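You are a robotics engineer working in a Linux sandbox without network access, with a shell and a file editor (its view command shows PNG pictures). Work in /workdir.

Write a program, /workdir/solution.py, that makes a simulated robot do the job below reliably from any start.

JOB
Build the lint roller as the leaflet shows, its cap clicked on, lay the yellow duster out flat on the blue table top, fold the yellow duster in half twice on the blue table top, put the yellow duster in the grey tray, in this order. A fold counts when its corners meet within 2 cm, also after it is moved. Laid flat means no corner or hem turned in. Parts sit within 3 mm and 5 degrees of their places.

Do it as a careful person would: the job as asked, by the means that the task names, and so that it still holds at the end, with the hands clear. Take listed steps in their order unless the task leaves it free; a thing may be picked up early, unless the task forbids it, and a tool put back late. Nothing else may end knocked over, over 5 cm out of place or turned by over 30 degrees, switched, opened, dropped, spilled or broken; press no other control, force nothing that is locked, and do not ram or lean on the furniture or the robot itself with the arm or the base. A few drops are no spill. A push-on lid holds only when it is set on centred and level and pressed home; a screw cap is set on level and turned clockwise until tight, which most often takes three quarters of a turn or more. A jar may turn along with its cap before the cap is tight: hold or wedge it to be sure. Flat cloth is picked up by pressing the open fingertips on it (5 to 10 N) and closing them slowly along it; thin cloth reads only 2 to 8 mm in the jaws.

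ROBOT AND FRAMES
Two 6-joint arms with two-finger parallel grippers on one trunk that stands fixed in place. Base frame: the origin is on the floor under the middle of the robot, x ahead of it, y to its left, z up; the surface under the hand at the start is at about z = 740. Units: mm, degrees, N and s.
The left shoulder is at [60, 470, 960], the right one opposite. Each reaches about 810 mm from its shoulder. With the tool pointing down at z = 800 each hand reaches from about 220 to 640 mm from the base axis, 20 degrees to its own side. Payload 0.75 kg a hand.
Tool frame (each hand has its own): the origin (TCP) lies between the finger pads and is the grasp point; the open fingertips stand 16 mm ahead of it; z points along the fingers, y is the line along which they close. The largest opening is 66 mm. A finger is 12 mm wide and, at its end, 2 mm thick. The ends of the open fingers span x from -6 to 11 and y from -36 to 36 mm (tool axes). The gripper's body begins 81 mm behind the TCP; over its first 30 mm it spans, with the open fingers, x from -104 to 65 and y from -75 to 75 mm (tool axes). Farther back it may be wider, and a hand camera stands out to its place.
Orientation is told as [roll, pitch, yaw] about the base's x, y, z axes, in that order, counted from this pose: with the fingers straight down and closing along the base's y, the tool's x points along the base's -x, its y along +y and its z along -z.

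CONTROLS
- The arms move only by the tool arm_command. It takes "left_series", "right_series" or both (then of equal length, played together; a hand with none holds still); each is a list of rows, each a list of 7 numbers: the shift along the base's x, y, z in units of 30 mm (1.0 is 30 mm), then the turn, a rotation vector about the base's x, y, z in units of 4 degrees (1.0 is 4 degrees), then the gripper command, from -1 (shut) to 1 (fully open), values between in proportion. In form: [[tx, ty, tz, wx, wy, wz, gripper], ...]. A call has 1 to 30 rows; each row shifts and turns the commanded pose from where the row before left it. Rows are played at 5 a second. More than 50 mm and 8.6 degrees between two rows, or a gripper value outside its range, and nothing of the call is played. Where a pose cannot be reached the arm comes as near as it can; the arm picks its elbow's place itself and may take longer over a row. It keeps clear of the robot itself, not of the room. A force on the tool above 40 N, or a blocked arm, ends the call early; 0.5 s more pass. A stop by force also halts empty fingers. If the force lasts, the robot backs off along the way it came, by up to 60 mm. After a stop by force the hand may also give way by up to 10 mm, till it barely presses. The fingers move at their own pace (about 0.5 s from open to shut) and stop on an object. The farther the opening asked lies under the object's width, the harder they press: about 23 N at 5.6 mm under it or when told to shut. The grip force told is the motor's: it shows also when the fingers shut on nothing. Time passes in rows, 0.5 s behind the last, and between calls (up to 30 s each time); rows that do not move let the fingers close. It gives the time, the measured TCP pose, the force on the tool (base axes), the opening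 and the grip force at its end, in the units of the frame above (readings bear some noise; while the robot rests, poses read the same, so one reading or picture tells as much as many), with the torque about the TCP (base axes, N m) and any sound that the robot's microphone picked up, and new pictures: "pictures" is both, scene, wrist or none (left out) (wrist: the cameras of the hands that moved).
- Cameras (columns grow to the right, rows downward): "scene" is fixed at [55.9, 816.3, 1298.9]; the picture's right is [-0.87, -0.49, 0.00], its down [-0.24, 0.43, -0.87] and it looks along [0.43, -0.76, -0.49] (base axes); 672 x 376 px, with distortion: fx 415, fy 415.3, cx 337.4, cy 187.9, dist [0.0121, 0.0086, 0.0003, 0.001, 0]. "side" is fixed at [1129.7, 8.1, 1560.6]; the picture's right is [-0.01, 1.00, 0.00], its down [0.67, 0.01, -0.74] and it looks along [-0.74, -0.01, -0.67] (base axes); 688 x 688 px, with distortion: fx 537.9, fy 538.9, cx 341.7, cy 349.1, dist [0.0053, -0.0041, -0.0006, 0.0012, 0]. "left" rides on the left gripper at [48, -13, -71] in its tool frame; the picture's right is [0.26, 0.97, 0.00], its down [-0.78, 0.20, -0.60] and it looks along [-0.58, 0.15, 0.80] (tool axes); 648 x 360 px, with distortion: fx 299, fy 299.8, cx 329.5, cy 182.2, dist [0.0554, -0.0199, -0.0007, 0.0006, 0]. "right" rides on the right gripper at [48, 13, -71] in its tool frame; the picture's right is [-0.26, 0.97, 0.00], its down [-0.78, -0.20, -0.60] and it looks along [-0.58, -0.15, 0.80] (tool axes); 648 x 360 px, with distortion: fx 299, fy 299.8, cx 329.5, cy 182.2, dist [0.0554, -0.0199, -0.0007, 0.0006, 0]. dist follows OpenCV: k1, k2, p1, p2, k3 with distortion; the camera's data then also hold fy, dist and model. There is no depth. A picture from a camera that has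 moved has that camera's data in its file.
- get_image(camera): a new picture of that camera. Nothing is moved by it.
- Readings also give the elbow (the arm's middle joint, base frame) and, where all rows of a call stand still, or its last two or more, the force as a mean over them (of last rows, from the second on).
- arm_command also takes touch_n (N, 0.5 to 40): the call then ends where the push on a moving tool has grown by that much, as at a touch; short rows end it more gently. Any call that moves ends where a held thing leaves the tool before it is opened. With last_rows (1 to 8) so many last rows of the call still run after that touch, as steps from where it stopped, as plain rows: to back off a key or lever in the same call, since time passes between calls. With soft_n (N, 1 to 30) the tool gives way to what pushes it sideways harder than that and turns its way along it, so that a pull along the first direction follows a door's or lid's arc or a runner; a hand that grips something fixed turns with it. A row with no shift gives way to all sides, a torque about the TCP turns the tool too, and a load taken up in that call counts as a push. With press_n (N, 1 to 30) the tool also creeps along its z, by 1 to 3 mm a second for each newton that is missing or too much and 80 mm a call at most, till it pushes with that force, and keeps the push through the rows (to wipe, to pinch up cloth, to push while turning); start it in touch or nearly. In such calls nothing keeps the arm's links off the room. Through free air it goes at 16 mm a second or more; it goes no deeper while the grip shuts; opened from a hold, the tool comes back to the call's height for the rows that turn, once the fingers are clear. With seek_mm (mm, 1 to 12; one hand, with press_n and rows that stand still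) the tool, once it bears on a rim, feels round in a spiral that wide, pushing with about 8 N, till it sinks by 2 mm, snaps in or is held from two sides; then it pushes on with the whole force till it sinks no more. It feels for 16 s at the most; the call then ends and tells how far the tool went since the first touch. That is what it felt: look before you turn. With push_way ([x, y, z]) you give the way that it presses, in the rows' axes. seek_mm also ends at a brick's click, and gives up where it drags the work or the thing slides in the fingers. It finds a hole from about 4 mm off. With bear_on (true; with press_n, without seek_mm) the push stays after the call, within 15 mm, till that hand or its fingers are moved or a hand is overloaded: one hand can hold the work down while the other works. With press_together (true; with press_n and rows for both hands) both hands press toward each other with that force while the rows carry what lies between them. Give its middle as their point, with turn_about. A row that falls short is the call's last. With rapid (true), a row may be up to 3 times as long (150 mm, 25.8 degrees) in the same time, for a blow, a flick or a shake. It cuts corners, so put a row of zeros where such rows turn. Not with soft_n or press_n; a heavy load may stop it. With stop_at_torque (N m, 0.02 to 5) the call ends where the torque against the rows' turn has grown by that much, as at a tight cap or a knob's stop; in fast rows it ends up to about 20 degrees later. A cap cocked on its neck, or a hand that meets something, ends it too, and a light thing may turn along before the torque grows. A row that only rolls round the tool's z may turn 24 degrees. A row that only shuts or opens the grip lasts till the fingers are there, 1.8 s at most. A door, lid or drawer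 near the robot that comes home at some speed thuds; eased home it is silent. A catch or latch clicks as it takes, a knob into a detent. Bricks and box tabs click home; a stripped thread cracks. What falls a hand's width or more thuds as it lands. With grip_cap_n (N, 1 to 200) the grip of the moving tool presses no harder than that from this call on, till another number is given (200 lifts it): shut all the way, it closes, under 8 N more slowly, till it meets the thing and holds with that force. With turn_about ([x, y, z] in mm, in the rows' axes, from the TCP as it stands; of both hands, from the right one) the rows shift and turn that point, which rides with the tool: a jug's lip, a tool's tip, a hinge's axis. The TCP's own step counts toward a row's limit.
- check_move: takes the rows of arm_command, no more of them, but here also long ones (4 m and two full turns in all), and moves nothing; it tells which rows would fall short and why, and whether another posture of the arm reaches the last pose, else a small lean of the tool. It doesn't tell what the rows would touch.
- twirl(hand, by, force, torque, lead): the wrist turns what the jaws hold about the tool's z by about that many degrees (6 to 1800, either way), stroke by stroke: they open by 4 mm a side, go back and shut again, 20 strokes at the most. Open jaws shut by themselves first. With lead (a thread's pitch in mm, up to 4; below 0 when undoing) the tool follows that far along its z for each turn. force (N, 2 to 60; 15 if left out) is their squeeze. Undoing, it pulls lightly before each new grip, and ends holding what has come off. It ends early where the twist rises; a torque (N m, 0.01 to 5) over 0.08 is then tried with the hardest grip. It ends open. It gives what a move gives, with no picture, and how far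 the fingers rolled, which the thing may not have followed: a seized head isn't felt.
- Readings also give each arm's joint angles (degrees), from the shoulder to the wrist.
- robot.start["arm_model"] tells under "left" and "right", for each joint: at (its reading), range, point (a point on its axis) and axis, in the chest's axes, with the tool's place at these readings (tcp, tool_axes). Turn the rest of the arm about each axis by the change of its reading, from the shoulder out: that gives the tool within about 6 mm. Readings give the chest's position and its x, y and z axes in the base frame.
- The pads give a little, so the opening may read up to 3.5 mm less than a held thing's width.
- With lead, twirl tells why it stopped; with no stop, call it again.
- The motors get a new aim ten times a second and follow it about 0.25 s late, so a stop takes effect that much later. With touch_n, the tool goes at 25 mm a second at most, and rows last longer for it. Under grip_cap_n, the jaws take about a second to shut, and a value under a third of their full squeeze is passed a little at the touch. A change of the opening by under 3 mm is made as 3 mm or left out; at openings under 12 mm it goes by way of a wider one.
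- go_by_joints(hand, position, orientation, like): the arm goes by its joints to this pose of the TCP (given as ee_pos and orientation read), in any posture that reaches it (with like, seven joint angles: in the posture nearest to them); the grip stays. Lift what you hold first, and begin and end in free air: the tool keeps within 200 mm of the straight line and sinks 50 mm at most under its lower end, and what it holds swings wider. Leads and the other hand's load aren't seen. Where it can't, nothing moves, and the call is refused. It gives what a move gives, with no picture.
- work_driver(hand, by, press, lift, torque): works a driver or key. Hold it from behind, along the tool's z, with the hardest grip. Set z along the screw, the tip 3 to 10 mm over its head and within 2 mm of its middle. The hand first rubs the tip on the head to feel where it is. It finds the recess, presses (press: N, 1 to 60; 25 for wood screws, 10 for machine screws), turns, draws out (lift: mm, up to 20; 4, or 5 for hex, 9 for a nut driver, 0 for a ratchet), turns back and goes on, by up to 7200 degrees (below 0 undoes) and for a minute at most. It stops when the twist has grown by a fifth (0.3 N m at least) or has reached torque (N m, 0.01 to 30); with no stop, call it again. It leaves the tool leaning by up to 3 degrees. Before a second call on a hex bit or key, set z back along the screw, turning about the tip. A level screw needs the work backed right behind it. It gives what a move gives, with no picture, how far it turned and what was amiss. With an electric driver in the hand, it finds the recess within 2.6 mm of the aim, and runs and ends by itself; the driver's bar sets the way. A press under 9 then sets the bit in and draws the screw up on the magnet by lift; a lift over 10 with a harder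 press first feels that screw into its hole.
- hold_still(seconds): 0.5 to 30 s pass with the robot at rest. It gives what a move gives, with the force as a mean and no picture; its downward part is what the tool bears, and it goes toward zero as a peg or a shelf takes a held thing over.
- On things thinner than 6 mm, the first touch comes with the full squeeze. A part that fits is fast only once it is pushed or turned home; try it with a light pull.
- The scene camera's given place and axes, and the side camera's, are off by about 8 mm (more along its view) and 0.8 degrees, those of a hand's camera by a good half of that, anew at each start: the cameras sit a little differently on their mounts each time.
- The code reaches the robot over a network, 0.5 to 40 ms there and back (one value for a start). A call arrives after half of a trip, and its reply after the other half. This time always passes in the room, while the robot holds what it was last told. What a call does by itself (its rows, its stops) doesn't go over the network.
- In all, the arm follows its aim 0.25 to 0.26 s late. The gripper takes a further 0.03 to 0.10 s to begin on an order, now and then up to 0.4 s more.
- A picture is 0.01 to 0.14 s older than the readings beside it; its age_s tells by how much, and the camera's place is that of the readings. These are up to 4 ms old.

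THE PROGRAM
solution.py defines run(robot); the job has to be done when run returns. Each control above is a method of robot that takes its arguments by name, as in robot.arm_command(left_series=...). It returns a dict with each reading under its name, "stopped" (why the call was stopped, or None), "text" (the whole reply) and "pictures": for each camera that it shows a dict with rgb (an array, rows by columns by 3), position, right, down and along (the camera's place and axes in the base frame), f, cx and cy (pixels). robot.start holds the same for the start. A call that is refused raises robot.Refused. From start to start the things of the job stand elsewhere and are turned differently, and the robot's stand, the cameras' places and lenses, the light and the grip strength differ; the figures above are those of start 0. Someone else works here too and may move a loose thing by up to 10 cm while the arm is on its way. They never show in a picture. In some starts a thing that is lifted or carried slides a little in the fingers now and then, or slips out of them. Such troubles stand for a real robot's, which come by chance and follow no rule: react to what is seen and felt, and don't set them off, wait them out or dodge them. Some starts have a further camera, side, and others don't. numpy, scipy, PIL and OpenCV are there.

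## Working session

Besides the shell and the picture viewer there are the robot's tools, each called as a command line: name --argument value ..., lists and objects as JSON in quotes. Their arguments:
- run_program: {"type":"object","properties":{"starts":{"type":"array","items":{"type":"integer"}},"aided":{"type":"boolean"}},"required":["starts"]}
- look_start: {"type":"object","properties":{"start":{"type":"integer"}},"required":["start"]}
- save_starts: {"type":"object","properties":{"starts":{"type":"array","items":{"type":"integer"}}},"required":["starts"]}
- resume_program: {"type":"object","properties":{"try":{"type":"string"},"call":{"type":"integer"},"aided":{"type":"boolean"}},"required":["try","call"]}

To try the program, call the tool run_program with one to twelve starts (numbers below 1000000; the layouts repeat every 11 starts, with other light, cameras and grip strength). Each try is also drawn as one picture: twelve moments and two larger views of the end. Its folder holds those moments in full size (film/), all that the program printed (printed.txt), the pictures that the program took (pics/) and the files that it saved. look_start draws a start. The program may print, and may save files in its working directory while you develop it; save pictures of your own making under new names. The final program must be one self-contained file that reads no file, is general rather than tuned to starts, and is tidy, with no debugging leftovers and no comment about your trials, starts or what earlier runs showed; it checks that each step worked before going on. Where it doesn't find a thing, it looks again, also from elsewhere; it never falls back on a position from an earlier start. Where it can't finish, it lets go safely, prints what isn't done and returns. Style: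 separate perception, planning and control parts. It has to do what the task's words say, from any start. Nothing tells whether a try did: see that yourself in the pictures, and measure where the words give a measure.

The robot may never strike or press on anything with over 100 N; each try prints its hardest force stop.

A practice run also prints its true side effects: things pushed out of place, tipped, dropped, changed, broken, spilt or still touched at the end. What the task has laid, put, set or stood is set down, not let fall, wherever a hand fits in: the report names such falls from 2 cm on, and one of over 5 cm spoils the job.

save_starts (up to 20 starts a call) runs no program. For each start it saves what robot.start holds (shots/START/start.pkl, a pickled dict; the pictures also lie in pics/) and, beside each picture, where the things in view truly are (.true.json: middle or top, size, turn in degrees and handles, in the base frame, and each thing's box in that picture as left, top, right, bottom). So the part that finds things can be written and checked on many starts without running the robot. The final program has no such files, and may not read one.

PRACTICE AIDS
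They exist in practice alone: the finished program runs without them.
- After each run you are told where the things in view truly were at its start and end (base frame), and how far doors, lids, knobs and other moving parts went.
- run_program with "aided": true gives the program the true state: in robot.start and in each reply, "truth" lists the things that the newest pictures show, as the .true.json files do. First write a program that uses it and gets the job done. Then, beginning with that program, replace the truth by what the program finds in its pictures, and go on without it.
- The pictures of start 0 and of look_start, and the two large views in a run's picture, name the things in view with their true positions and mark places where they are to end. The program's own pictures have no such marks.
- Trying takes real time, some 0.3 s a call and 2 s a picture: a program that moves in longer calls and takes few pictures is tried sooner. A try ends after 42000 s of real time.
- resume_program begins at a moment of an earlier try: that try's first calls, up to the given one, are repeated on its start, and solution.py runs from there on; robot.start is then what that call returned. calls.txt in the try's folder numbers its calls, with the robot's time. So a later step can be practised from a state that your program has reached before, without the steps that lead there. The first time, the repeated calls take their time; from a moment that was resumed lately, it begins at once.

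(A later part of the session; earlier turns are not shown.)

```bash
cd /workdir; cat src/f_control.py src/g_survey.py src/h_roller.py src/d_cloth.py
```

```text
# ======================================================================================
# Control
# ======================================================================================

class Rig:
    """Moves the hands to true poses and takes their pictures.

    Every move starts from where the tool is read to be, so the joints' lag never adds up.
    """

    # How far the command of each joint must turn back before friction lets the joint follow.
    DEAD_BAND = np.array([0.6, 0.9, 0.9, 0.1, 0.1, 0.1])

    def __init__(self, robot):
        self.robot, self.reply = robot, robot.start
        self.arms = {hand: Arm(hand) for hand in HANDS}
        self.openings = {hand: OPEN if self.width(hand) > 60 else SHUT for hand in HANDS}
        self.ways = {hand: np.zeros(6) for hand in HANDS}
        self.held = dict.fromkeys(HANDS)
        self.heard = []
        self.scene = Scene()

    def pose(self, hand):
        return self.arms[hand].corrected(*self.arms[hand].reading(self.reply))

    def tips(self, hand):
        return self.pose(hand).to_world(TIPS)

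    def width(self, hand):
        return self.reply[hand + "_grip_width"]

    def force(self, hand):
        return np.array(self.reply.get(hand + "_mean force", self.reply[hand + "_force"]))

    def _rows(self, hand, path, count, opening):
        arm = self.arms[hand]
        angles = [arm.joints(pose) - arm.offsets for pose in [self.pose(hand)] + list(path)]
        told, first_ways, turning = [arm.pose(angles[0])], self.ways[hand], angles[0]
        for q in angles[1:]:
            moved = np.abs(q - turning) > 0.04
            self.ways[hand] = np.where(moved, np.sign(q - turning), self.ways[hand])
            turning = np.where(moved, q, turning)
            told.append(arm.pose(q + (self.ways[hand] - first_ways) * self.DEAD_BAND / 2))
        told += told[-1:] * (count - len(path))
        first, last = np.broadcast_to(self.openings[hand] if opening is None else opening, 2)
        self.openings[hand] = last
        return [[*map(float, np.r_[(b.p - a.p) / 30, rotvec(b.R @ a.R.T) / 4, width / 33 - 1])]
                for a, b, width in zip(told, told[1:], np.linspace(first, last, count))]

    def play(self, paths, rest=1, opening=None, **options):
        """Lead the hands along their paths, one pose a row. Returns why it was stopped, if it was.

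        opening is what the fingers go to: one width, or one for the first and one for the last row.
        """
        count = max(map(len, paths.values())) + rest
        rows = {hand: self._rows(hand, path, count, opening) for hand, path in paths.items()}
        for first in range(0, count, 30):
            series = {hand + "_series": part[first:first + 30] for hand, part in rows.items()}
            self.reply = self.robot.arm_command(**series, **options)
            self.heard.append(str(self.reply.get("heard", "")))
            if self.reply["stopped"]:
                break
        self.scene.arms = {hand: arm.capsules(self.pose(hand)) for hand, arm in self.arms.items()}
        return self.reply["stopped"]

    def move(self, hand, goal, pace=40.0, **options):
        return self.play({hand: straight(self.pose(hand), goal, pace)}, **options)

    def shift(self, hand, by, **options):
        return self.move(hand, self.pose(hand).shifted(by), **options)

    def grip(self, hand, opening, rest=2, **options):
        return self.play({hand: []}, rest, opening, **options)

    def travel(self, hand, goal, **options):
        """Go to a pose that may be far off, clear of the things on the table."""
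        arm, held = self.arms[hand], self.held[hand]
        points = hand_points(arm, self.width(hand), held)
        path = plan_route(self.scene, arm, self.pose(hand), goal, points, 28.0 if held else 38.0)
        return self.play({hand: path}, **options)

    def lead(self, stops, pace=25.0, **options):
        """Lead the tips of one or both hands in step through their stops."""
        paths = plan_lead(self.arms, {hand: self.pose(hand) for hand in stops}, stops, pace)
        r=self.play(paths, **options) #D
        for h in stops: #D
            if norm(self.tips(h)-stops[h][-1].p)>22: note('SHORT',h,self.tips(h),stops[h][-1].p,self.reply['text'][:200]) #D
        return r #D
        return self.play(paths, **options)

    def settle(self, hand, goal, within=1.0, tries=8):
        """Take up the joints' friction until the tool is at the goal."""
        for _ in range(tries):
            step = self.pose(hand).step_to(goal)
            if norm(step[:3]) < within and norm(step[3:]) < within:
                return
            self.move(hand, goal, rest=0)

    def look(self, hand):
        """A picture of the hand's camera, once the arm is at rest."""
        self.play({hand: []}, pictures="wrist")
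        return View(self.arms[hand], self.reply["pictures"][hand], self.reply)


# ======================================================================================
# The job: looking round
# ======================================================================================

def looking(x, y, z, azimuth, lean):
    return Pose(np.array([x, y, z], float), tool_axes(azimuth, lean))


PARKED = {"left": looking(300, 470, 1080, 0, 0), "right": looking(300, -440, 1080, 0, 0)}
PART_VIEWS = {
    "left": [looking(330, 240, 1080, 0, 0), looking(370, 170, 1050, -10, -19), looking(320, 100, 1040, -50, -8),
             looking(370, 120, 1050, 55, -5), looking(370, 290, 1070, 0, -24), looking(380, 400, 1060, -25, -20),
             looking(430, 420, 1050, -95, 0), looking(280, 360, 1040, -15, 12)],
    "right": [looking(340, 0, 1050, 75, 15), looking(410, 0, 1010, 95, 18), looking(300, -20, 1010, 95, 5),
              looking(330, -60, 1060, 30, 5)],
}
TRAY_VIEWS = [looking(380, -300, 1080, 0, -15), looking(380, -420, 1080, 0, -20), looking(400, -280, 1070, -70, -10)]
SECOND_VIEWS = [looking(450, 330, 1060, 0, -15), looking(430, 130, 1050, -30, 0), looking(330, 330, 1050, -100, -15),
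                looking(330, 150, 1050, 70, -15), looking(350, 60, 1030, -60, 0)]


def tour(rig, hand, poses):
    views = []
    for pose in poses:
        rig.travel(hand, pose)
        views.append(rig.look(hand))
    return views


def survey(rig):
    """Calibrate the arms and their cameras, and find everything on the table."""
    scene = rig.scene
    tray_views = tour(rig, "right", TRAY_VIEWS)
    views = tour(rig, "left", PART_VIEWS["left"])
    rig.travel("left", PARKED["left"])
    views += tour(rig, "right", PART_VIEWS["right"])
    rig.travel("right", PARKED["right"])
    for arm in rig.arms.values():
        if not any(calibrate_mount(view) for view in tray_views + views if view.arm is arm):
            print(f"The {arm.hand} camera keeps its nominal place: the fingers don't show well.")
    for view in tray_views + views:
        view.refresh()
    sightings = {name: find_parts(views, name, *PARTS_AREA, spread=(10, 10, 10, 3, 3, 1)) for name in LOOKS}
    if min(map(len, sightings.values())) < 2:
        views += tour(rig, "left", SECOND_VIEWS)
        sightings = {name: find_parts(views, name, *PARTS_AREA, spread=(10, 10, 10, 3, 3, 1)) for name in LOOKS}
    scene.bodies = calibrate_joints(rig.arms.values(), {name: pairs for name, pairs in sightings.items() if pairs})
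    for view in tray_views + views:
        view.refresh()
    scene.leaflet, scene.tray = find_leaflet(views), find_tray(tray_views)
    scene.front = find_table_front(tray_views + views)


# ======================================================================================
# The job: the lint roller
# ======================================================================================

BUILDER, WATCHER = "left", "right"


class Lost(Exception):
    """What a hand held has left its fingers."""


def find_again(rig, names):
    """Look round until each of the loose parts is seen at its known place or found elsewhere."""
    bodies, views, missing = rig.scene.bodies, [], set(names)
    for pose in PART_VIEWS[BUILDER][4:] + PART_VIEWS[BUILDER][:4] + SECOND_VIEWS:
        views += tour(rig, BUILDER, [pose])
        missing -= {name for name in missing if name in bodies and still_there(bodies, views[-1], name)}
        for name in sorted(missing) if len(views) >= 3 else ():
            pairs = find_parts(views, name, *PARTS_AREA)
            if len(pairs) >= 2:
                old=bodies.get(name) #D
                bodies[name] = Body(name, upright(np.median([face_centre(fit.body) for _, fit in pairs], 0)))
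                missing.remove(name)
                note('found',name,bodies[name].pose.p,len(pairs),old and old.pose.p) #D
        if not missing:
            return
    raise Failure("can't find the " + " and the ".join(sorted(missing)) + " standing on the table")


def reach_for(rig, name):
    """Bring the open fingers before a part, as seen from there. Returns the pose that holds it."""
    scene = rig.scene
    for _ in range(5):
        rating, grasp = plan_grasp(scene, rig.arms[BUILDER], scene.bodies[name])
        note('grasp',name,round(rating),round(heading(grasp.R[:,2])),rig.arms[BUILDER].joints(grasp)) #D
        if rating < -3:
            raise Failure(f"there is no room to take the {name}")
        rig.travel(BUILDER, backed_off(grasp), opening=OPEN)
        body = sight(scene.bodies, rig.look(BUILDER), name)
        if body is None:
            find_again(rig, [name])
            continue
        moved = body.pose.p - scene.bodies[name].pose.p
        scene.bodies[name] = body
        if norm(moved) < 7:
            return grasp.shifted(moved)
    raise Failure(f"the {name} doesn't stay in view")


def pick(rig, name):
    """Take a part off the table. Returns whether it is in the fingers."""
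    hold = HOLDS[name]
    grasp = reach_for(rig, name)
    for left in (45, 25, 12, 5, 0):
        rig.move(BUILDER, backed_off(grasp, left), pace=15, rest=0)
    rig.settle(BUILDER, grasp, 1.5, 4)
    rig.grip(BUILDER, (min(hold.width + 12, OPEN), hold.width - 8), rest=5, grip_cap_n=hold.squeeze)
    rig.grip(BUILDER, SHUT)
    note('width',rig.width(BUILDER),rig.reply['left_finger_force'],rig.pose(BUILDER).p-grasp.p) #D
    if abs(rig.width(BUILDER) - hold.width) > 5:
        let_go(rig)
        return False
    tool = rig.pose(BUILDER)
    in_hand = tool.inverse() @ Pose(rig.scene.bodies.pop(name).pose.p, rot([0, 0, heading(tool.R[:, 1]) - 90]))
    rig.held[BUILDER] = Body(name, in_hand.shifted([0, -in_hand.to_world(hold.height * UP)[1], 0]))
    rig.shift(BUILDER, 25 * UP, pace=8, rest=0)
    return True


def let_go(rig):
    rig.grip(BUILDER, (rig.width(BUILDER), min(rig.width(BUILDER) + 18, OPEN)), rest=3, grip_cap_n=200)
    rig.held[BUILDER] = None
    rig.move(BUILDER, backed_off(rig.pose(BUILDER)), pace=15, opening=OPEN)


def check_stand(scene, view, trust, carried=()):
    """Bring the handle's pose up to date; it has a little play in its holder."""
    handle = Body("handle", scene.bodies["stand"].pose)
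    spread = trust * np.array([1, 1, 0.6, 0.15, 0.15, 1])
    fit = fit_body(view, handle, spread, 6, [*others_than(scene.bodies, "stand"), *carried], pivot=150)
    note('stand',round(fit.quality,2),len(fit.match.points),LAST[:5]) #D
    if fit.quality > 0.6 and len(fit.match.points) >= 40:
        shift = fit.body.pose.to_world(200 * UP) - handle.pose.to_world(200 * UP)
        for name, body in scene.bodies.items():
            if norm((body.pose.p - handle.pose.p)[:2]) < 10:
                scene.bodies[name] = Body(name, body.pose.shifted(shift))


class Fitting:
    """Lowers the held part along the stand's axis onto its seat, while the other hand's camera watches."""

    # Where to aim, along and across the fingers, when the part doesn't go in at once.
    AIMS = [(0, 0), (0, 0), (0, 1.5), (0, -1.5), (1.5, 0), (-1.5, 0), (0, 3), (0, -3), (0, 0)]

    def __init__(self, rig):
        self.rig, self.scene = rig, rig.scene
        self.name = rig.held[BUILDER].name
        self.seat, self.hold = SEATS[self.name], HOLDS[self.name]
        _, self.azimuth = plan_placing(self.scene, rig.arms[BUILDER], rig.held[BUILDER])
        self.level = rot([0, 0, self.azimuth])
        self.aim = np.zeros(3)
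        self.lag = 0.0
        self.trace=[]; note('placing',round(_),round(self.azimuth)) #D

    def part(self):
        if abs(self.rig.width(BUILDER) - self.hold.width) > 6:
            raise Lost
        return Body(self.name, self.rig.pose(BUILDER) @ self.rig.held[BUILDER].pose)

    def foot(self):
        """Where the part's foot is on the stand: along the fingers, across them and up."""
        return (self.part().pose.p - self.scene.bodies["stand"].pose.p) @ self.level

    def goal(self, height, tilt=0.0):
        place = on_stand(self.scene, height).shifted(self.level @ self.aim)
        return carrying(self.rig.held[BUILDER], Pose(place.p, rot(tilt * self.level[:, 1])), self.azimuth)

    def note_part(self, pose):
        self.rig.held[BUILDER] = Body(self.name, self.rig.pose(BUILDER).inverse() @ pose)

    def look_along(self, trust):
        """See the part and the stand by the hand's own camera, which tells best what lies across the fingers."""
        view = self.rig.look(BUILDER)
        fit = fit_held(view, self.part(), (0.4, 1.5, 0.6, 2, 1, 1), others_than(self.scene.bodies))
        note('along',round(fit.quality,2),self.part().pose.step_to(fit.body.pose),self.rig.width(BUILDER)) #D
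        if fit.quality > 0.5:
            self.note_part(fit.body.pose)
        if trust:
            check_stand(self.scene, view, trust, [self.part()])

    def look_across(self, held=True):
        """See by the other hand's camera how the part stands to its guide. Returns the part's foot, or None."""
        view, bodies = self.rig.look(WATCHER), self.scene.bodies
        view.mask_fingers(self.rig.pose(BUILDER), self.rig.width(BUILDER))
        part = self.part() if held else bodies[self.name]
        others = {name: body for name, body in bodies.items() if name != "stand"} | {self.name: part}
        handle = Body("handle", bodies["stand"].pose)
        for guide, spread, reach in ((handle, 4, 12), (handle, 1.5, 4), (others.get(self.seat.guide), 1, 4)):
            if guide is not None:
                top = height_of(guide.name)
                fit = fit_body(view, guide, spread * np.array([1, 1, 0.6, 0.2, 0.2, 1]), reach,
                               others_than(others, guide.name), pivot=top - 30)
                note('  guide',guide.name,round(fit.quality,2),len(fit.match.points),LAST[:5]) #D
                if fit.quality > 0.55:
                    view.camera = view.camera.shifted(guide.pose.to_world(top * UP) - fit.body.pose.to_world(top * UP))
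        fit = fit_held(view, part, (2, 0.3, 2, 0.3, 2, 1), others_than(others, self.name), height_of(self.name) > 50)
        note('across',round(fit.quality,2),len(fit.match.points),part.pose.step_to(fit.body.pose)) #D
        if fit.quality < 0.7 or len(fit.match.points) < 20:
            return None
        if held:
            self.note_part(fit.body.pose)
        return (fit.body.pose.p - handle.pose.p) @ self.level

    def step(self, down, gain):
        """Go down a little, and take back a share of the error to the side."""
        before = self.foot()
        x, y, _ = before - self.aim
        self.rig.shift(BUILDER, self.level @ [-gain * x, -gain * y, -down], pace=6, rest=0)
        self.lag = max(0.0, self.lag + down - 1.1 * (before - self.foot())[2])
        self.trace.append(self.foot()) #D

    def descend(self, height, stride, patience):
        """Go down to a height. Returns False where the command gets ahead of the part by patience."""
        while self.foot()[2] > height:
            if self.lag > patience:
                return False
            self.step(np.clip(self.foot()[2] - height - 4, 2, stride), 0.3)
        return True

    def ease(self, rise=0.0):
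        self.rig.shift(BUILDER, max(self.lag + rise, 0) * UP, pace=8, rest=0)
        self.lag = 0.0

    def arrive(self):
        """Come to the stand by way of a place from which it shows beside the part."""
        aside = 0 if self.name in ("ring", "cap") else 70
        lookouts = [self.goal(self.seat.clear + HOVER).shifted(self.level @ [-100, y, 0]) for y in (aside, -aside)]
        self.rig.travel(BUILDER, max(lookouts, key=lambda pose: min(self.rig.arms[BUILDER].leeway(pose), 0)))
        self.look_along(1.5)
        self.rig.move(BUILDER, self.goal(self.seat.clear + HOVER + 8), pace=20)
        self.rig.travel(WATCHER, plan_watching(self.scene, self.rig.arms[WATCHER], self.azimuth))

    def sink_to(self, height):
        """Come down to a height in free air, and close in on the aim."""
        for _ in range(14):
            gap = self.foot()[2] - height
            if gap < 1 and norm((self.foot() - self.aim)[:2]) < 0.6:
                break
            self.step(np.clip(0.5 * gap, 0, 5), 0.7)
        self.lag = 0.0

    def line_up(self):
        """Look at the part above the stand from both sides, then bring it just over its guide."""
        for height in (HOVER + 8, HOVER):
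            self.rig.move(BUILDER, self.goal(self.seat.clear + height), pace=8, rest=0)
        self.look_along(0.8)
        self.look_across()
        for height in (HOVER - 5, HOVER - 10):
            self.rig.move(BUILDER, self.goal(self.seat.clear + height, self.seat.tilt), pace=8, rest=0)
        self.sink_to(self.seat.entry + 10)
        self.look_across()
        self.sink_to(self.seat.entry + (1.2 if self.seat.tilt else 3))

    def hook(self):
        """Draw a tilted sleeve's low rim against its guide, and set the sleeve upright about that rim."""
        self.aim[0] -= 5.5
        self.sink_to(self.seat.entry + 1.2)
        for share in (0.75, 0.5, 0.25, 0):
            self.rig.move(BUILDER, self.goal(self.seat.entry - 3 + 4 * share, share * self.seat.tilt), rest=0)
            self.trace.append(self.foot()) #D

    def enter(self):
        """Bring the part onto its guide."""
        for along, across in self.AIMS:
            self.aim = np.array([along + (3.5 if self.seat.tilt else 0), across, 0.0])
            self.line_up()
            note('lined',*self.trace); self.trace=[] #D
            if self.seat.tilt:
                self.hook()
            ok=self.descend(self.seat.entry - (6 if self.seat.guide == "handle" else 12), 2, 9); note('ENTER',self.name,ok,*self.trace); self.trace=[] #D
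            if self.descend(self.seat.entry - (6 if self.seat.guide == "handle" else 12), 2, 9):
                self.aim = np.zeros(3)
                self.look_along(0)
                self.look_across()
                if self.foot()[2] < self.seat.entry - 3 and norm(self.foot()[:2]) < 5:
                    return
            self.ease(4)
            self.rig.shift(BUILDER, (self.seat.clear + HOVER - self.foot()[2]) * UP, pace=8)
        raise Failure(f"the {self.name} doesn't go onto the handle")

    def click(self):
        """Press the cap down until it is heard to click."""
        self.rig.heard.clear()
        while self.lag < 55 and self.rig.force(BUILDER)[2] < 33:
            self.step(3, 0.7)
            if any(word in sound for sound in self.rig.heard for word in ("snap", "click")):
                return True
        return False

    def push_home(self):
        """Bring the part from its guide's top to its seat."""
        for _ in range(6):
            done = self.click() if self.name == "cap" else self.descend(self.seat.home - 4, 12, 7) or True
            note('pushed',done,round(self.lag),*self.trace[::2],self.foot()); self.trace=[] #D
            self.ease(-4)
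            self.look_along(0)
            self.look_across()
            if done and self.foot()[2] < self.seat.home + 2.5:
                return
            self.rig.move(BUILDER, self.goal(self.foot()[2] + 4), pace=4)
        raise Failure(f"the {self.name} doesn't go home")

    def run(self):
        self.arrive()
        self.enter()
        self.push_home()
        let_go(self.rig)
        seated = self.scene.bodies["stand"].pose.p + self.seat.home * UP
        self.scene.bodies[self.name] = Body(self.name, Pose(seated, self.level))
        check_stand(self.scene, self.rig.look(BUILDER), 1.5)
        foot = self.look_across(held=False)
        note('SEATED',self.name,foot,self.seat.home) #D


def build_roller(rig):
    for index, name in enumerate(PARTS):
        for attempt in range(4):
            if index or attempt:
                find_again(rig, PARTS[index:])
            if pick(rig, name):
                break
        try:
            Fitting(rig).run()
        finally:
            rig.travel(WATCHER, PARKED[WATCHER])
        checkpoint(rig,name); print({n:(t['centre'],t['tilt']) for n,t in SPY[0].truth.items() if n in ('stand',name)}) #D


# ======================================================================================
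# Perception: the duster
# ======================================================================================

CLOTH_SIZE = 350.0
CLOTH_Z = TABLE_Z + 1.5
CLOTH_AREA = (150, -640), (790, 440)


class Silhouette:
    """Where the views show the duster over the table; what any of them shows bare is left out."""

    def __init__(self, views, low, high, pitch, z=CLOTH_Z):
        grid = level_grid(low, high, z, pitch)
        self.low, self.pitch = grid[0, 0, :2], pitch
        cloth, bare = np.zeros((2, *grid.shape[:2]), np.float32)
        for view in views:
            pixels, yellow = view.project(grid), view.colours["yellow"]
            cloth = np.maximum(cloth, view.sample(yellow * view.free, pixels))
            bare = np.maximum(bare, view.sample((1 - yellow) * view.free * np.maximum(
                view.colours["table"], view.colours["lit"]), pixels))
        mask = cv2.morphologyEx(((cloth > 0.5) & (bare < 0.5)).astype(np.uint8), cv2.MORPH_OPEN, np.ones((2, 2)))
        contours = cv2.findContours(mask, cv2.RETR_EXTERNAL, cv2.CHAIN_APPROX_NONE)[0]
        contour = max(contours, key=cv2.contourArea, default=np.zeros((1, 1, 2), np.int32))
        self.mask = cv2.drawContours(np.zeros_like(mask), [contour], 0, 1, -1)
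        self.depth = pitch * (cv2.distanceTransform(self.mask, cv2.DIST_L2, 5) - 0.5)
        self.area = pitch ** 2 * cv2.contourArea(contour)
        columns, rows = contour[:, 0].T
        self.rim = grid[rows, columns, :2]
        # Where the rim has no bare table next to it, the duster may go on out of sight.
        size = 2 * int(np.ceil(5 / pitch)) + 1
        self.sure = cv2.dilate(bare, np.ones((size, size), np.uint8))[rows, columns] > 0.5
        self.views,self.grid=views,grid #D

    def inside(self, points):
        """How far the points lie within the rim."""
        cells = ((points - self.low) / self.pitch).astype(np.float32).reshape(len(points), -1, 2)
        return cv2.remap(self.depth, cells[..., 1], cells[..., 0], cv2.INTER_LINEAR).reshape(points.shape[:-1])

    def centre(self):
        return self.low + self.pitch * np.argwhere(self.mask).mean(0)

    def tip(self, way):
        """The point of the rim that lies farthest along a direction."""
        return self.rim[(self.rim @ way).argmax()]

    def is_hem(self, a, b):
        """Whether the rim runs straight from one square corner to another, a duster's width apart."""
        along = unit(b - a)
        inward = along[::-1] * [1, -1]
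        inward *= np.sign(inward @ (self.centre() - a))
        line = np.linspace(a + 20 * along, b - 20 * along, 20)
        sides = np.array([[a + 22 * along + 50 * inward, b - 22 * along + 50 * inward]])
        return (abs(norm(b - a) - CLOTH_SIZE + 12) < 22 and self.inside(line[None] + 22 * inward).min() > 0
                and self.inside(line[None] - 14 * inward).max() < 0 and self.inside(sides).min() > 0)

    def corners(self):
        """The corners, counterclockwise, of the four straight lines that fit the rim best."""
        corners = cv2.boxPoints(cv2.minAreaRect(self.rim.astype(np.float32))).astype(float)
        corners = corners[np.argsort([heading(corner - corners.mean(0)) for corner in corners])]
        for reach in (25, 10, 5):
            lines = []
            for a, b in zip(corners, np.roll(corners, -1, 0)):
                share = (self.rim - a) @ (b - a) / norm(b - a) ** 2
                points = self.rim[self.sure & (distance_to_segment(self.rim, a, b) < reach) & (np.abs(share - 0.5) < 0.46)]
                points = points if len(points) > 10 else np.array([a, b])
                dx, dy, x, y = cv2.fitLine(points.astype(np.float32), cv2.DIST_HUBER, 1.0, 0.01, 0.01).ravel()
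                lines.append([dy, -dx, dx * y - dy * x])
            meets = np.cross(np.roll(lines, 1, 0), lines)
            if np.abs(meets[:, 2]).min() < 0.5:
                break
            corners = meets[:, :2] / meets[:, 2:]
        return corners


def sides_of(corners):
    return norm(np.roll(corners, -1, 0) - corners)


def rim_faults(silhouette, corners):
    """How far the worst corner is cut off, and how far the rim strays from the sides between the corners."""
    rim = silhouette.rim[silhouette.sure]
    stray = np.min([distance_to_segment(rim, a, b) for a, b in zip(corners, np.roll(corners, -1, 0))], 0)
    return max(norm(rim - corner).min() for corner in corners), np.percentile(stray, 99)
```

```bash
cd /workdir; cat src/a_geometry.py src/c_scene.py; cat dev/cl.py dev/x_all.py mk.sh; cat dev/hooks.py 2>/dev/null || ls dev
```

```text
"""Build a lint roller, then spread a duster, fold it twice and put it in a tray.

The program has five parts: geometry, perception, planning, control and the job.
Lengths are in mm and angles in degrees, in the robot's base frame unless told otherwise.
"""
from collections import namedtuple
from copy import copy
from itertools import product

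import cv2
import numpy as np
from scipy.optimize import least_squares
from scipy.spatial.transform import Rotation

# ======================================================================================
# Geometry
# ======================================================================================

TABLE_Z = 740.0
HANDS = ("left", "right")
OPEN, SHUT = 66.0, 0.0
UP = np.array([0.0, 0.0, 1.0])
TOOL_DOWN = np.diag([-1.0, 1.0, -1.0])
TIPS = np.array([3.9, 0.0, 15.4])


class Failure(Exception):
    """A step of the job can't be done."""


def unit(v):
    v = np.asarray(v, float)
    return v / np.maximum(np.linalg.norm(v, axis=-1, keepdims=True), 1e-9)


def norm(v):
    return np.linalg.norm(v, axis=-1)


def rot(vector):
    """The matrix of a rotation vector."""
    return cv2.Rodrigues(np.radians(np.asarray(vector, float)))[0]


def rotvec(matrix):
    return np.degrees(Rotation.from_matrix(matrix).as_rotvec())


def turn_between(a, b):
    """The least rotation that takes direction a to direction b."""
    axis = np.cross(a, b)
    return rot(unit(axis) * np.degrees(np.arctan2(norm(axis), np.dot(a, b))))


def heading(v):
    return np.degrees(np.arctan2(v[1], v[0]))


def toward(angle):
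    return np.array([np.cos(np.radians(angle)), np.sin(np.radians(angle))])


def wrap(angle):
    return (angle + 180) % 360 - 180


def at_height(xy, z):
    return np.array([xy[0], xy[1], z], float)


def tool_axes(azimuth, lean):
    """Tool axes with the fingers leaning from straight down toward the azimuth."""
    return rot([0, 0, azimuth]) @ rot([0, -lean, 0]) @ TOOL_DOWN


class Pose(namedtuple("Pose", "p R")):
    """A place p and axes R (as columns)."""

    def __matmul__(self, other):
        return Pose(self.p + self.R @ other.p, self.R @ other.R)

    def inverse(self):
        return Pose(-self.p @ self.R, self.R.T)

    def to_world(self, points):
        return np.asarray(points, float) @ self.R.T + self.p

    def to_local(self, points):
        return (np.asarray(points, float) - self.p) @ self.R

    def shifted(self, by):
        return Pose(self.p + by, self.R)

    def nudged(self, step):
        """Shifted by step[:3] and turned by step[3:], both in its own axes."""
        return self @ Pose(np.asarray(step[:3], float), rot(step[3:]))

    def step_to(self, other):
        change = self.inverse() @ other
        return np.r_[change.p, rotvec(change.R)]


def between(a, b, share):
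    """The pose that lies by that share along the straight way from pose a to pose b."""
    return a.nudged(share * a.step_to(b))


def upright(xy, z=TABLE_Z):
    return Pose(at_height(xy, z), np.eye(3))


def tips_at(point, axes):
    """The tool's pose that has the middle of the fingertips at a point."""
    return Pose(np.asarray(point, float) - axes @ TIPS, axes)


def distance_to_segment(points, a, b):
    share = np.clip((points - a) @ (b - a) / max((b - a) @ (b - a), 1e-9), 0, 1)
    return norm(points - a - share[..., None] * (b - a))


class Arm:
    """The kinematics of one arm, with the calibration of its joints and its camera."""

    UPPER = np.array([60.0, 0.0, 300.0])
    FOREARM, HAND = 300.0, 199.75
    LIMITS = np.array([[-170, -98, 22, -120, 18, -168], [170, 66, 170, 120, 121, 168]])
    LINK_TO_TOOL = np.array([[0.0, 0, 1], [0, 1, 0], [-1, 0, 0]])

    def __init__(self, hand):
        self.hand = hand
        self.side = side = 1 if hand == "right" else -1
        self.shoulder = np.array([60.0, -470.0 * side, 960.0])
        self.offsets = np.zeros(6)
        along = unit([-0.5766, -0.1527 * side, 0.8026])
        right = unit(np.cross([0, 0, side], along) * side * -1)
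        self.mount = Pose(np.array([48.1, 12.7 * side, -71.4]),
                          np.column_stack([right, np.cross(along, right), along]))

    def links(self, q):
        """The elbow, the wrist and the tool's pose at the joint angles q."""
        waist = rot([0, 0, self.side * q[0]])
        elbow = self.shoulder + waist @ rot([0, q[1], 0]) @ self.UPPER
        forearm = waist @ rot([0, q[1] + q[2] - 90, 0])
        wrist = elbow + self.FOREARM * forearm[:, 0]
        axes = (forearm @ rot([self.side * q[3], 0, 0]) @ rot([0, q[4], 0])
                @ rot([self.side * q[5], 0, 0]) @ self.LINK_TO_TOOL)
        return elbow, wrist, Pose(wrist + self.HAND * axes[:, 2], axes)

    def pose(self, q):
        return self.links(q)[2]

    def joints(self, pose):
        """The joint angles for a tool pose, with the arm stretched where it is too far."""
        span = pose.p - self.HAND * pose.R[:, 2] - self.shoulder
        upper = norm(self.UPPER)
        length = np.clip(norm(span), 20, upper + self.FOREARM - 1e-6)
        rise = np.degrees(np.arcsin(unit(span)[2]))
        at_shoulder, at_wrist = (np.degrees(np.arccos((a * a + length ** 2 - b * b) / (2 * a * length)))
                                 for a, b in ((upper, self.FOREARM), (self.FOREARM, upper)))
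        lift = np.degrees(np.arctan2(self.UPPER[2], self.UPPER[0])) - rise - at_shoulder
        dip = at_wrist - rise
        m = (rot([0, 0, heading(span)]) @ rot([0, dip, 0])).T @ pose.R @ self.LINK_TO_TOOL.T
        return np.array([self.side * heading(span), lift, dip + 90 - lift,
                         self.side * heading([-m[2, 0], m[1, 0]]),
                         np.degrees(np.arccos(np.clip(m[0, 0], -1, 1))),
                         self.side * heading([m[0, 2], m[0, 1]])])

    def leeway(self, pose):
        """How far the joints are from their limits at a tool pose; below zero it is out of reach."""
        q = self.joints(pose) - self.offsets
        return min((q - self.LIMITS[0]).min(), (self.LIMITS[1] - q).min())

    def at_ease(self, pose):
        """Whether a tool pose is far enough within reach for the arm's sag to do no harm."""
        return norm(pose.p - self.HAND * pose.R[:, 2] - self.shoulder) < 582 and self.joints(pose)[4] < 115

    def capsules(self, pose):
        """The arm at a tool pose as segments with radii."""
        elbow, wrist, _ = self.links(self.joints(pose))
        hand = [((0, 0, -200), (0, 0, -100), 45), ((0, -65, -90), (0, 65, -90), 32),
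                ((-90, 0, -115), (55, 0, -90), 36), ((0, 0, -80), (4, 0, 0), 25)]
        return [(elbow, wrist, 45)] + [(*pose.to_world([a, b]), radius) for a, b, radius in hand]

    def reading(self, reply):
        """The joint angles and the tool's pose as the motors tell them."""
        q = np.delete(np.array(reply[self.hand + "_joint angles"], float), 2)
        turn = Rotation.from_euler("xyz", reply[self.hand + "_orientation"], degrees=True)
        return q, Pose(np.array(reply[self.hand + "_ee_pos"], float), turn.as_matrix() @ TOOL_DOWN)

    def corrected(self, q, told, play=0.0):
        """Where the tool truly is when the motors tell q and the pose told."""
        return self.pose(q + self.offsets + play) @ self.pose(q).inverse() @ told

    def outward(self, point):
        return heading(np.asarray(point)[:2] - self.shoulder[:2])


# A finger's cross sections in the tool frame: z, the span in x, the span in y beyond the opening.
FINGER_SECTIONS = [(15.4, (-0.9, 8.7), (0, 2.2)), (-30, (-19, 21), (3, 22)), (-40, (-28, 31), (3, 28)),
                   (-52, (-26, 29), (3, 28)), (-66, (-19, 21), (3, 27))]
# The spans of the gripper's rail, back plate, bracket, front block, motor and wrist in the tool frame.
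GRIPPER_BOXES = [((-17, 17), (-75, 75), (-100, -76)), ((-35, 33), (-75, 75), (-101, -98)),
                 ((-38, -20), (-13, 13), (-135, -87)), ((-115, -58), (-24, 24), (-138, -97)),
                 ((-35, 15), (-22, 22), (-135, -100)), ((-33, 33), (-33, 33), (-225, -135))]


def finger_blocks(opening):
    """The corners of the convex pieces of both fingers, in the tool frame."""
    return [np.array([[x, side * (opening / 2 + y), z] for z, xs, ys in pair for x in xs for y in ys])
            for side in (-1, 1) for pair in zip(FINGER_SECTIONS, FINGER_SECTIONS[1:])]


# The roller's parts as stacks of round or ten-sided prisms (radius, bottom, top, sides),
# with the further circles (radius, height) that show on them.
Shape = namedtuple("Shape", "prisms circles")
SHAPES = {
    "holder": Shape([(36.0, 0, 5, 0), (16.4, 5, 48.7, 0)], []),
    "handle": Shape([(10.9, 48.7, 97.2, 0), (28.0, 97.2, 101.2, 0), (5.0, 101.2, 210.5, 0)], [(3.4, 213.4)]),
    "ring": Shape([(16.35, 0.6, 11.55, 0)], [(5.7, 12)]),
    "drum": Shape([(18.15, 0, 88, 10)], [(5.2, 88)]),
    "roll": Shape([(23.5, 0, 100, 0)], [(19.7, 100)]),
    "cap": Shape([(22.0, 0.3, 3, 0), (10.5, 3, 17.2, 0)], []),
    "cover": Shape([(27.2, 0, 125, 0)], []),
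}
SHAPES["stand"] = Shape(SHAPES["holder"].prisms + SHAPES["handle"].prisms, SHAPES["handle"].circles)
PARTS = ("ring", "drum", "roll", "cap", "cover")

# A body's pose has its origin in the middle of its foot and its z along its axis.
Body = namedtuple("Body", "name pose")


def height_of(name):
    return SHAPES[name].prisms[-1][2]


def radius_of(name):
    return max(prism[0] for prism in SHAPES[name].prisms)


# ======================================================================================
# Perception: the things on the table
# ======================================================================================

PARTS_AREA = (180, -250), (700, 560)
LEAFLET_SIZE = (195, 420, 265)
LEAFLET_LEAN = 36
TRAY_SIZE, TRAY_RIM, TRAY_FLOOR = 250, 770.0, 744.0


def find_parts(views, name, low, high, spread=(4, 4, 3, 1.5, 1.5, 1)):
    """The (view, fit) pairs that agree on where a standing thing is."""
    sightings = [(view, fit) for view in views for fit in find_standing(view, name, low, high, spread)
                 if fit.quality > 0.45]
    group = agreeing(sightings, 4.5 * spread[0])
    return group if any(fit.quality > 0.6 for _, fit in group) else []


def others_than(bodies, *names):
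    return [body for name, body in bodies.items() if name not in names]


def sight(bodies, view, name):
    """A standing part as the view shows it at or near its known place, or None."""
    known = bodies[name]
    near = find_standing(view, name, known.pose.p[:2] - 60, known.pose.p[:2] + 60, (3, 3, 2, 1, 1, 1))
    guesses = [Body(name, known.pose.shifted([x, y, 0])) for x, y in product((0, -5, 5), repeat=2)]
    fits = [fit_body(view, body, (2, 2, 2, 0.7, 0.7, 1), 8, others_than(bodies, name))
            for body in guesses + [fit.body for fit in near if fit.quality > 0.4]]
    best = max(fits, key=lambda fit: fit.quality * (len(fit.match.points) >= 25))
    note('sight',name,round(best.quality,2),len(best.match.points),best.body.pose.p-known.pose.p) #D
    if best.quality < 0.55 or len(best.match.points) < 25:
        return None
    return Body(name, Pose(best.body.pose.p, np.eye(3)))


def still_there(bodies, view, name):
    fit = fit_body(view, bodies[name], (2, 2, 1.5, 0.5, 0.5, 1), 4, others_than(bodies, name))
    return fit.quality > 0.6 and len(fit.match.points) >= 25


def fit_held(view, body, spread, others=(), search=True):
    """Fit a part in the fingers, which close along its y axis; it may have slid or turned between them."""
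    def fit(x=0, z=0, turn=0, wider=0.0):
        return fit_body(view, body, spread + wider * np.array([1, 0, 1, 0, 2, 0]), 6 if search else 4, others,
                        flats=True, pivot=HOLDS[body.name].height, start=[x, 0, z, 0, turn, 0], swell=0.3)

    near = fit()
    if near.quality > 0.66 or not search:
        return near
    far = max((fit(*start, wider=6.0) for start in product((-6, 0, 6), (-12, -6, 0, 6), (-12, 0, 12))),
              key=lambda fit: fit.quality * (len(fit.match.points) > 0.7 * len(near.match.points)))
    return far if far.quality > max(near.quality + 0.12, 0.6) else near


def contrast_map(views, colour, grid):
    """From 1 where the views show the colour at the grid's points to -1 where they show the table."""
    total, count = np.zeros(grid.shape[:2], np.float32), 0.5
    for view in views:
        pixels = view.project(grid)
        total += view.sample((view.colours[colour] - view.colours["table"]) * view.free, pixels)
        count = count + view.sample(view.free.astype(np.float32), pixels)
    return total / count


def find_patch(views, colour, low, high, z, inside, around, turns):
    """The pose at which a rectangle shows a colour and the rest of a larger one shows the table.

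    The rectangles are (lowest x, highest x, half the width in y) in the pose's own frame.
    """
    pitch = 4.0
    grid = level_grid(low, high, z, pitch)
    contrast = contrast_map(views, colour, grid)
    offsets = np.moveaxis(np.mgrid[-62:63, -62:63], 0, -1) * pitch
    best = 0.45, None
    for turn in turns:
        x, y = offsets @ toward(turn), np.abs(offsets @ toward(turn + 90))
        core, whole = ((x > a) & (x < b) & (y < c) for a, b, c in (inside, around))
        kernel = core / core.sum() - (whole & ~core) / (whole & ~core).sum()
        score = cv2.filter2D(contrast, -1, kernel.astype(np.float32), borderType=cv2.BORDER_CONSTANT)
        if score.max() > best[0]:
            best = score.max(), Pose(grid.reshape(-1, 3)[score.argmax()], rot([0, 0, turn]))
    return best[1]


def find_leaflet(views):
    """The middle of the foot of the leaflet's face, with x pointing away from the robot."""
    half = LEAFLET_SIZE[1] / 2
    return find_patch(views, "white", (380, -250), (850, 750), TABLE_Z,
                      (0, 30, half), (-30, 30, half + 20), range(-30, 31, 2))


def find_tray(views):
    """The middle of the tray at the height of its rim."""
    half = TRAY_SIZE / 2
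    return find_patch(views, "grey", (150, -750), (750, -50), TRAY_RIM,
                      (-half, half, half), (-half - 25, half + 25, half + 25), range(-44, 45, 2))


def find_table_front(views):
    """The x at which the table begins."""
    grid = level_grid((140, -300), (420, 300), TABLE_Z, 2.0)
    table, seen = np.zeros((2, len(grid)))
    for view in views:
        pixels = view.project(grid)
        table += view.sample(view.colours["table"] * view.free, pixels).sum(1)
        seen += view.sample(view.free.astype(np.float32), pixels).sum(1)
    return grid[np.cumsum(table / np.maximum(seen, 1) - 0.25).argmin(), 0, 0]


def duster(rig,cam='side',tag=''):
    rig.robot.get_image(camera='side' if 'side' in rig.robot.start['pictures'] else 'scene'); t=SPY[0].truth.get('duster')
    if t is None: note(tag); return np.zeros((4,3))
    note(tag,[[int(x) for x in c] for c in t['own_corners']],'open',t['lies_open'],'top',t['top_z'],{k:v for k,v in t.items() if k not in('name','centre','corners','top_z','own_corners','lies_open')} or '')
    return np.array(t['own_corners'])
def START(): return int(os.getcwd().split('start')[-1])
def show(sil,tag,marks=(),corners=True):
    im=np.zeros((*sil.mask.shape,3),np.float32); w=np.zeros(sil.mask.shape,np.float32)
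    for v in sil.views:
        px=v.project(sil.grid); ray=unit(sil.grid-v.camera.p); k=v.sample(v.free.astype(np.float32),px)*ray[...,2]**2
        better=k>w; im[better]=v.sample(v.smooth,px)[better]; w=np.maximum(w,k)
    s=2 if sil.pitch>=1 else 1
    im=cv2.resize((255*(im/255)**0.8).astype(np.uint8),None,fx=s,fy=s,interpolation=cv2.INTER_CUBIC); f=lambda p:tuple(int(round(u)) for u in ((np.asarray(p)[:2]-sil.low)/sil.pitch+.5)[::-1]*s)
    for p,k in zip(sil.rim[::3],sil.sure[::3]): im[f(p)[::-1][0]%im.shape[0],f(p)[::-1][1]%im.shape[1]]=(0,0,255) if k else (255,0,255)
    for p in marks: cv2.circle(im,f(p),3,(255,0,0),-1)
    if corners and 'duster' in SPY[0].truth:
        for p in SPY[0].truth['duster']['own_corners']: cv2.circle(im,f(p),5,(0,255,0),1)
    if sil.pitch>1.5 and sil.area>0:
        c=f(sil.centre()); im=cv2.getRectSubPix(im,(520,520),c)
    cv2.imwrite(f'sil_{SPY[0].n:03d}_{tag}.png',im[::-1,::-1,::-1])
def RUN(): return int(os.getcwd().split('/')[-1].split('_')[0])
def own(rig):
    rig.robot.get_image(camera='side'); return np.array(SPY[0].truth['duster']['own_corners'])[:,:2]
def main(rig,spy):
    survey(rig); checkpoint(rig,'survey'); build_roller(rig); park(rig)
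    for k in range(3):
        try:
            cloth=Spreading(rig).run(); break
        except Lost:
            traceback.print_exc(limit=-2,file=sys.stdout)
            hands=[h for h in HANDS if rig.openings[h]==SHUT]
            if hands: lower(rig,hands,40); release(rig,hands)
            park(rig)
    else: return
    checkpoint(rig,'flat')
    r=fold_twice(rig,cloth); note(r); checkpoint(rig,'fold2')
#!/bin/sh
cd /workdir && cat dev/cl.py "$1" > dev/_x.py && python3 build.py dev/_x.py && python3 -c "import ast;ast.parse(open('/workdir/solution.py').read())" && echo built


# ---------------- development hooks (never in the final file) ----------------
import sys, pickle, time, traceback, os
np.set_printoptions(suppress=True, linewidth=200, precision=1)
NAMES={'lint roller handle':'stand','bearing ring':'ring','roller drum':'drum','fresh lint roll':'roll','roller end cap':'cap','roller cover':'cover','yellow duster':'duster','grey tray':'tray','leaflet':'leaflet'}
class Spy:
    def __init__(s, robot):
        s.r=robot; s.start=robot.start; s.Refused=robot.Refused; s.log=[]; s.truth={}; s.n=0; s.t0=time.time(); s.keep('start',{},robot.start)
    def keep(s,name,kw,r):
        d={k:v for k,v in r.items() if k!='text'}; d['call']=name; d['n']=s.n; d['kw']=kw
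        f=sys._getframe(2); tags=[]
        while f and f.f_code.co_name!='run': tags.append(f.f_code.co_name); f=f.f_back
        d['tag']='/'.join(tags[::-1])
        if RIG[0] is not None: d['arms']={h:(a.offsets.copy(),tuple(a.mount)) for h,a in RIG[0].arms.items()}
        s.log.append(d)
        for t in r.get('truth',[]):
            if t['name'] in NAMES: s.truth[NAMES[t['name']]]=t
        if r.get('stopped') or r.get('heard'): print(f'  [{s.n}] {d["tag"]} stop:',r.get('stopped'),'| sound:',r.get('heard'))
    def __getattr__(s,name):
        def call(**kw):
            r=getattr(s.r,name)(**kw); s.n+=1; s.keep(name,kw,r); return r
        return call
RIG=[None]; SPY=[None]
def note(*a): print(f'[{SPY[0].n}] t={RIG[0].reply["time_s"]:.0f} rt={time.time()-SPY[0].t0:.0f}',*a)
def plain(x):
    if isinstance(x,Body): return ('B',x.name,tuple(x.pose))
    if isinstance(x,Pose): return ('P',tuple(x))
    return x
def unplain(x):
    if isinstance(x,tuple) and isinstance(x[0],str): return Body(x[1],Pose(*x[2])) if x[0]=='B' else Pose(*x[1])
    return x
def checkpoint(rig,name):
    st=dict(n=SPY[0].n,arms={h:(a.offsets,tuple(a.mount)) for h,a in rig.arms.items()},openings=dict(rig.openings),held={h:plain(b) for h,b in rig.held.items()},
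            bodies={n:plain(b) for n,b in rig.scene.bodies.items()},leaflet=plain(rig.scene.leaflet),tray=plain(rig.scene.tray),front=rig.scene.front)
    pickle.dump(st,open(f'ck_{name}.pkl','wb')); note('checkpoint',name)
def restore(rig,path):
    st=pickle.load(open(path,'rb'))
    for h,(o,m) in st['arms'].items(): rig.arms[h].offsets=o; rig.arms[h].mount=Pose(*m)
    rig.openings=st['openings']; rig.held={h:unplain(b) for h,b in st['held'].items()}
    rig.scene.bodies={n:unplain(b) for n,b in st['bodies'].items()}; rig.scene.leaflet=unplain(st['leaflet']); rig.scene.tray=unplain(st['tray'])
    SPY[0].n=st['n']; rig.scene.front=st.get('front') or rig.scene.bodies['stand'].pose.p[0]-280
def run(robot):
    sys.stdout=open('out.txt','w',buffering=1)
    spy=SPY[0]=Spy(robot); rig=RIG[0]=Rig(spy)
    try: main(rig,spy)
    except Exception: traceback.print_exc(file=sys.stdout)
    pickle.dump(spy.log,open('log.pkl','wb'))
```

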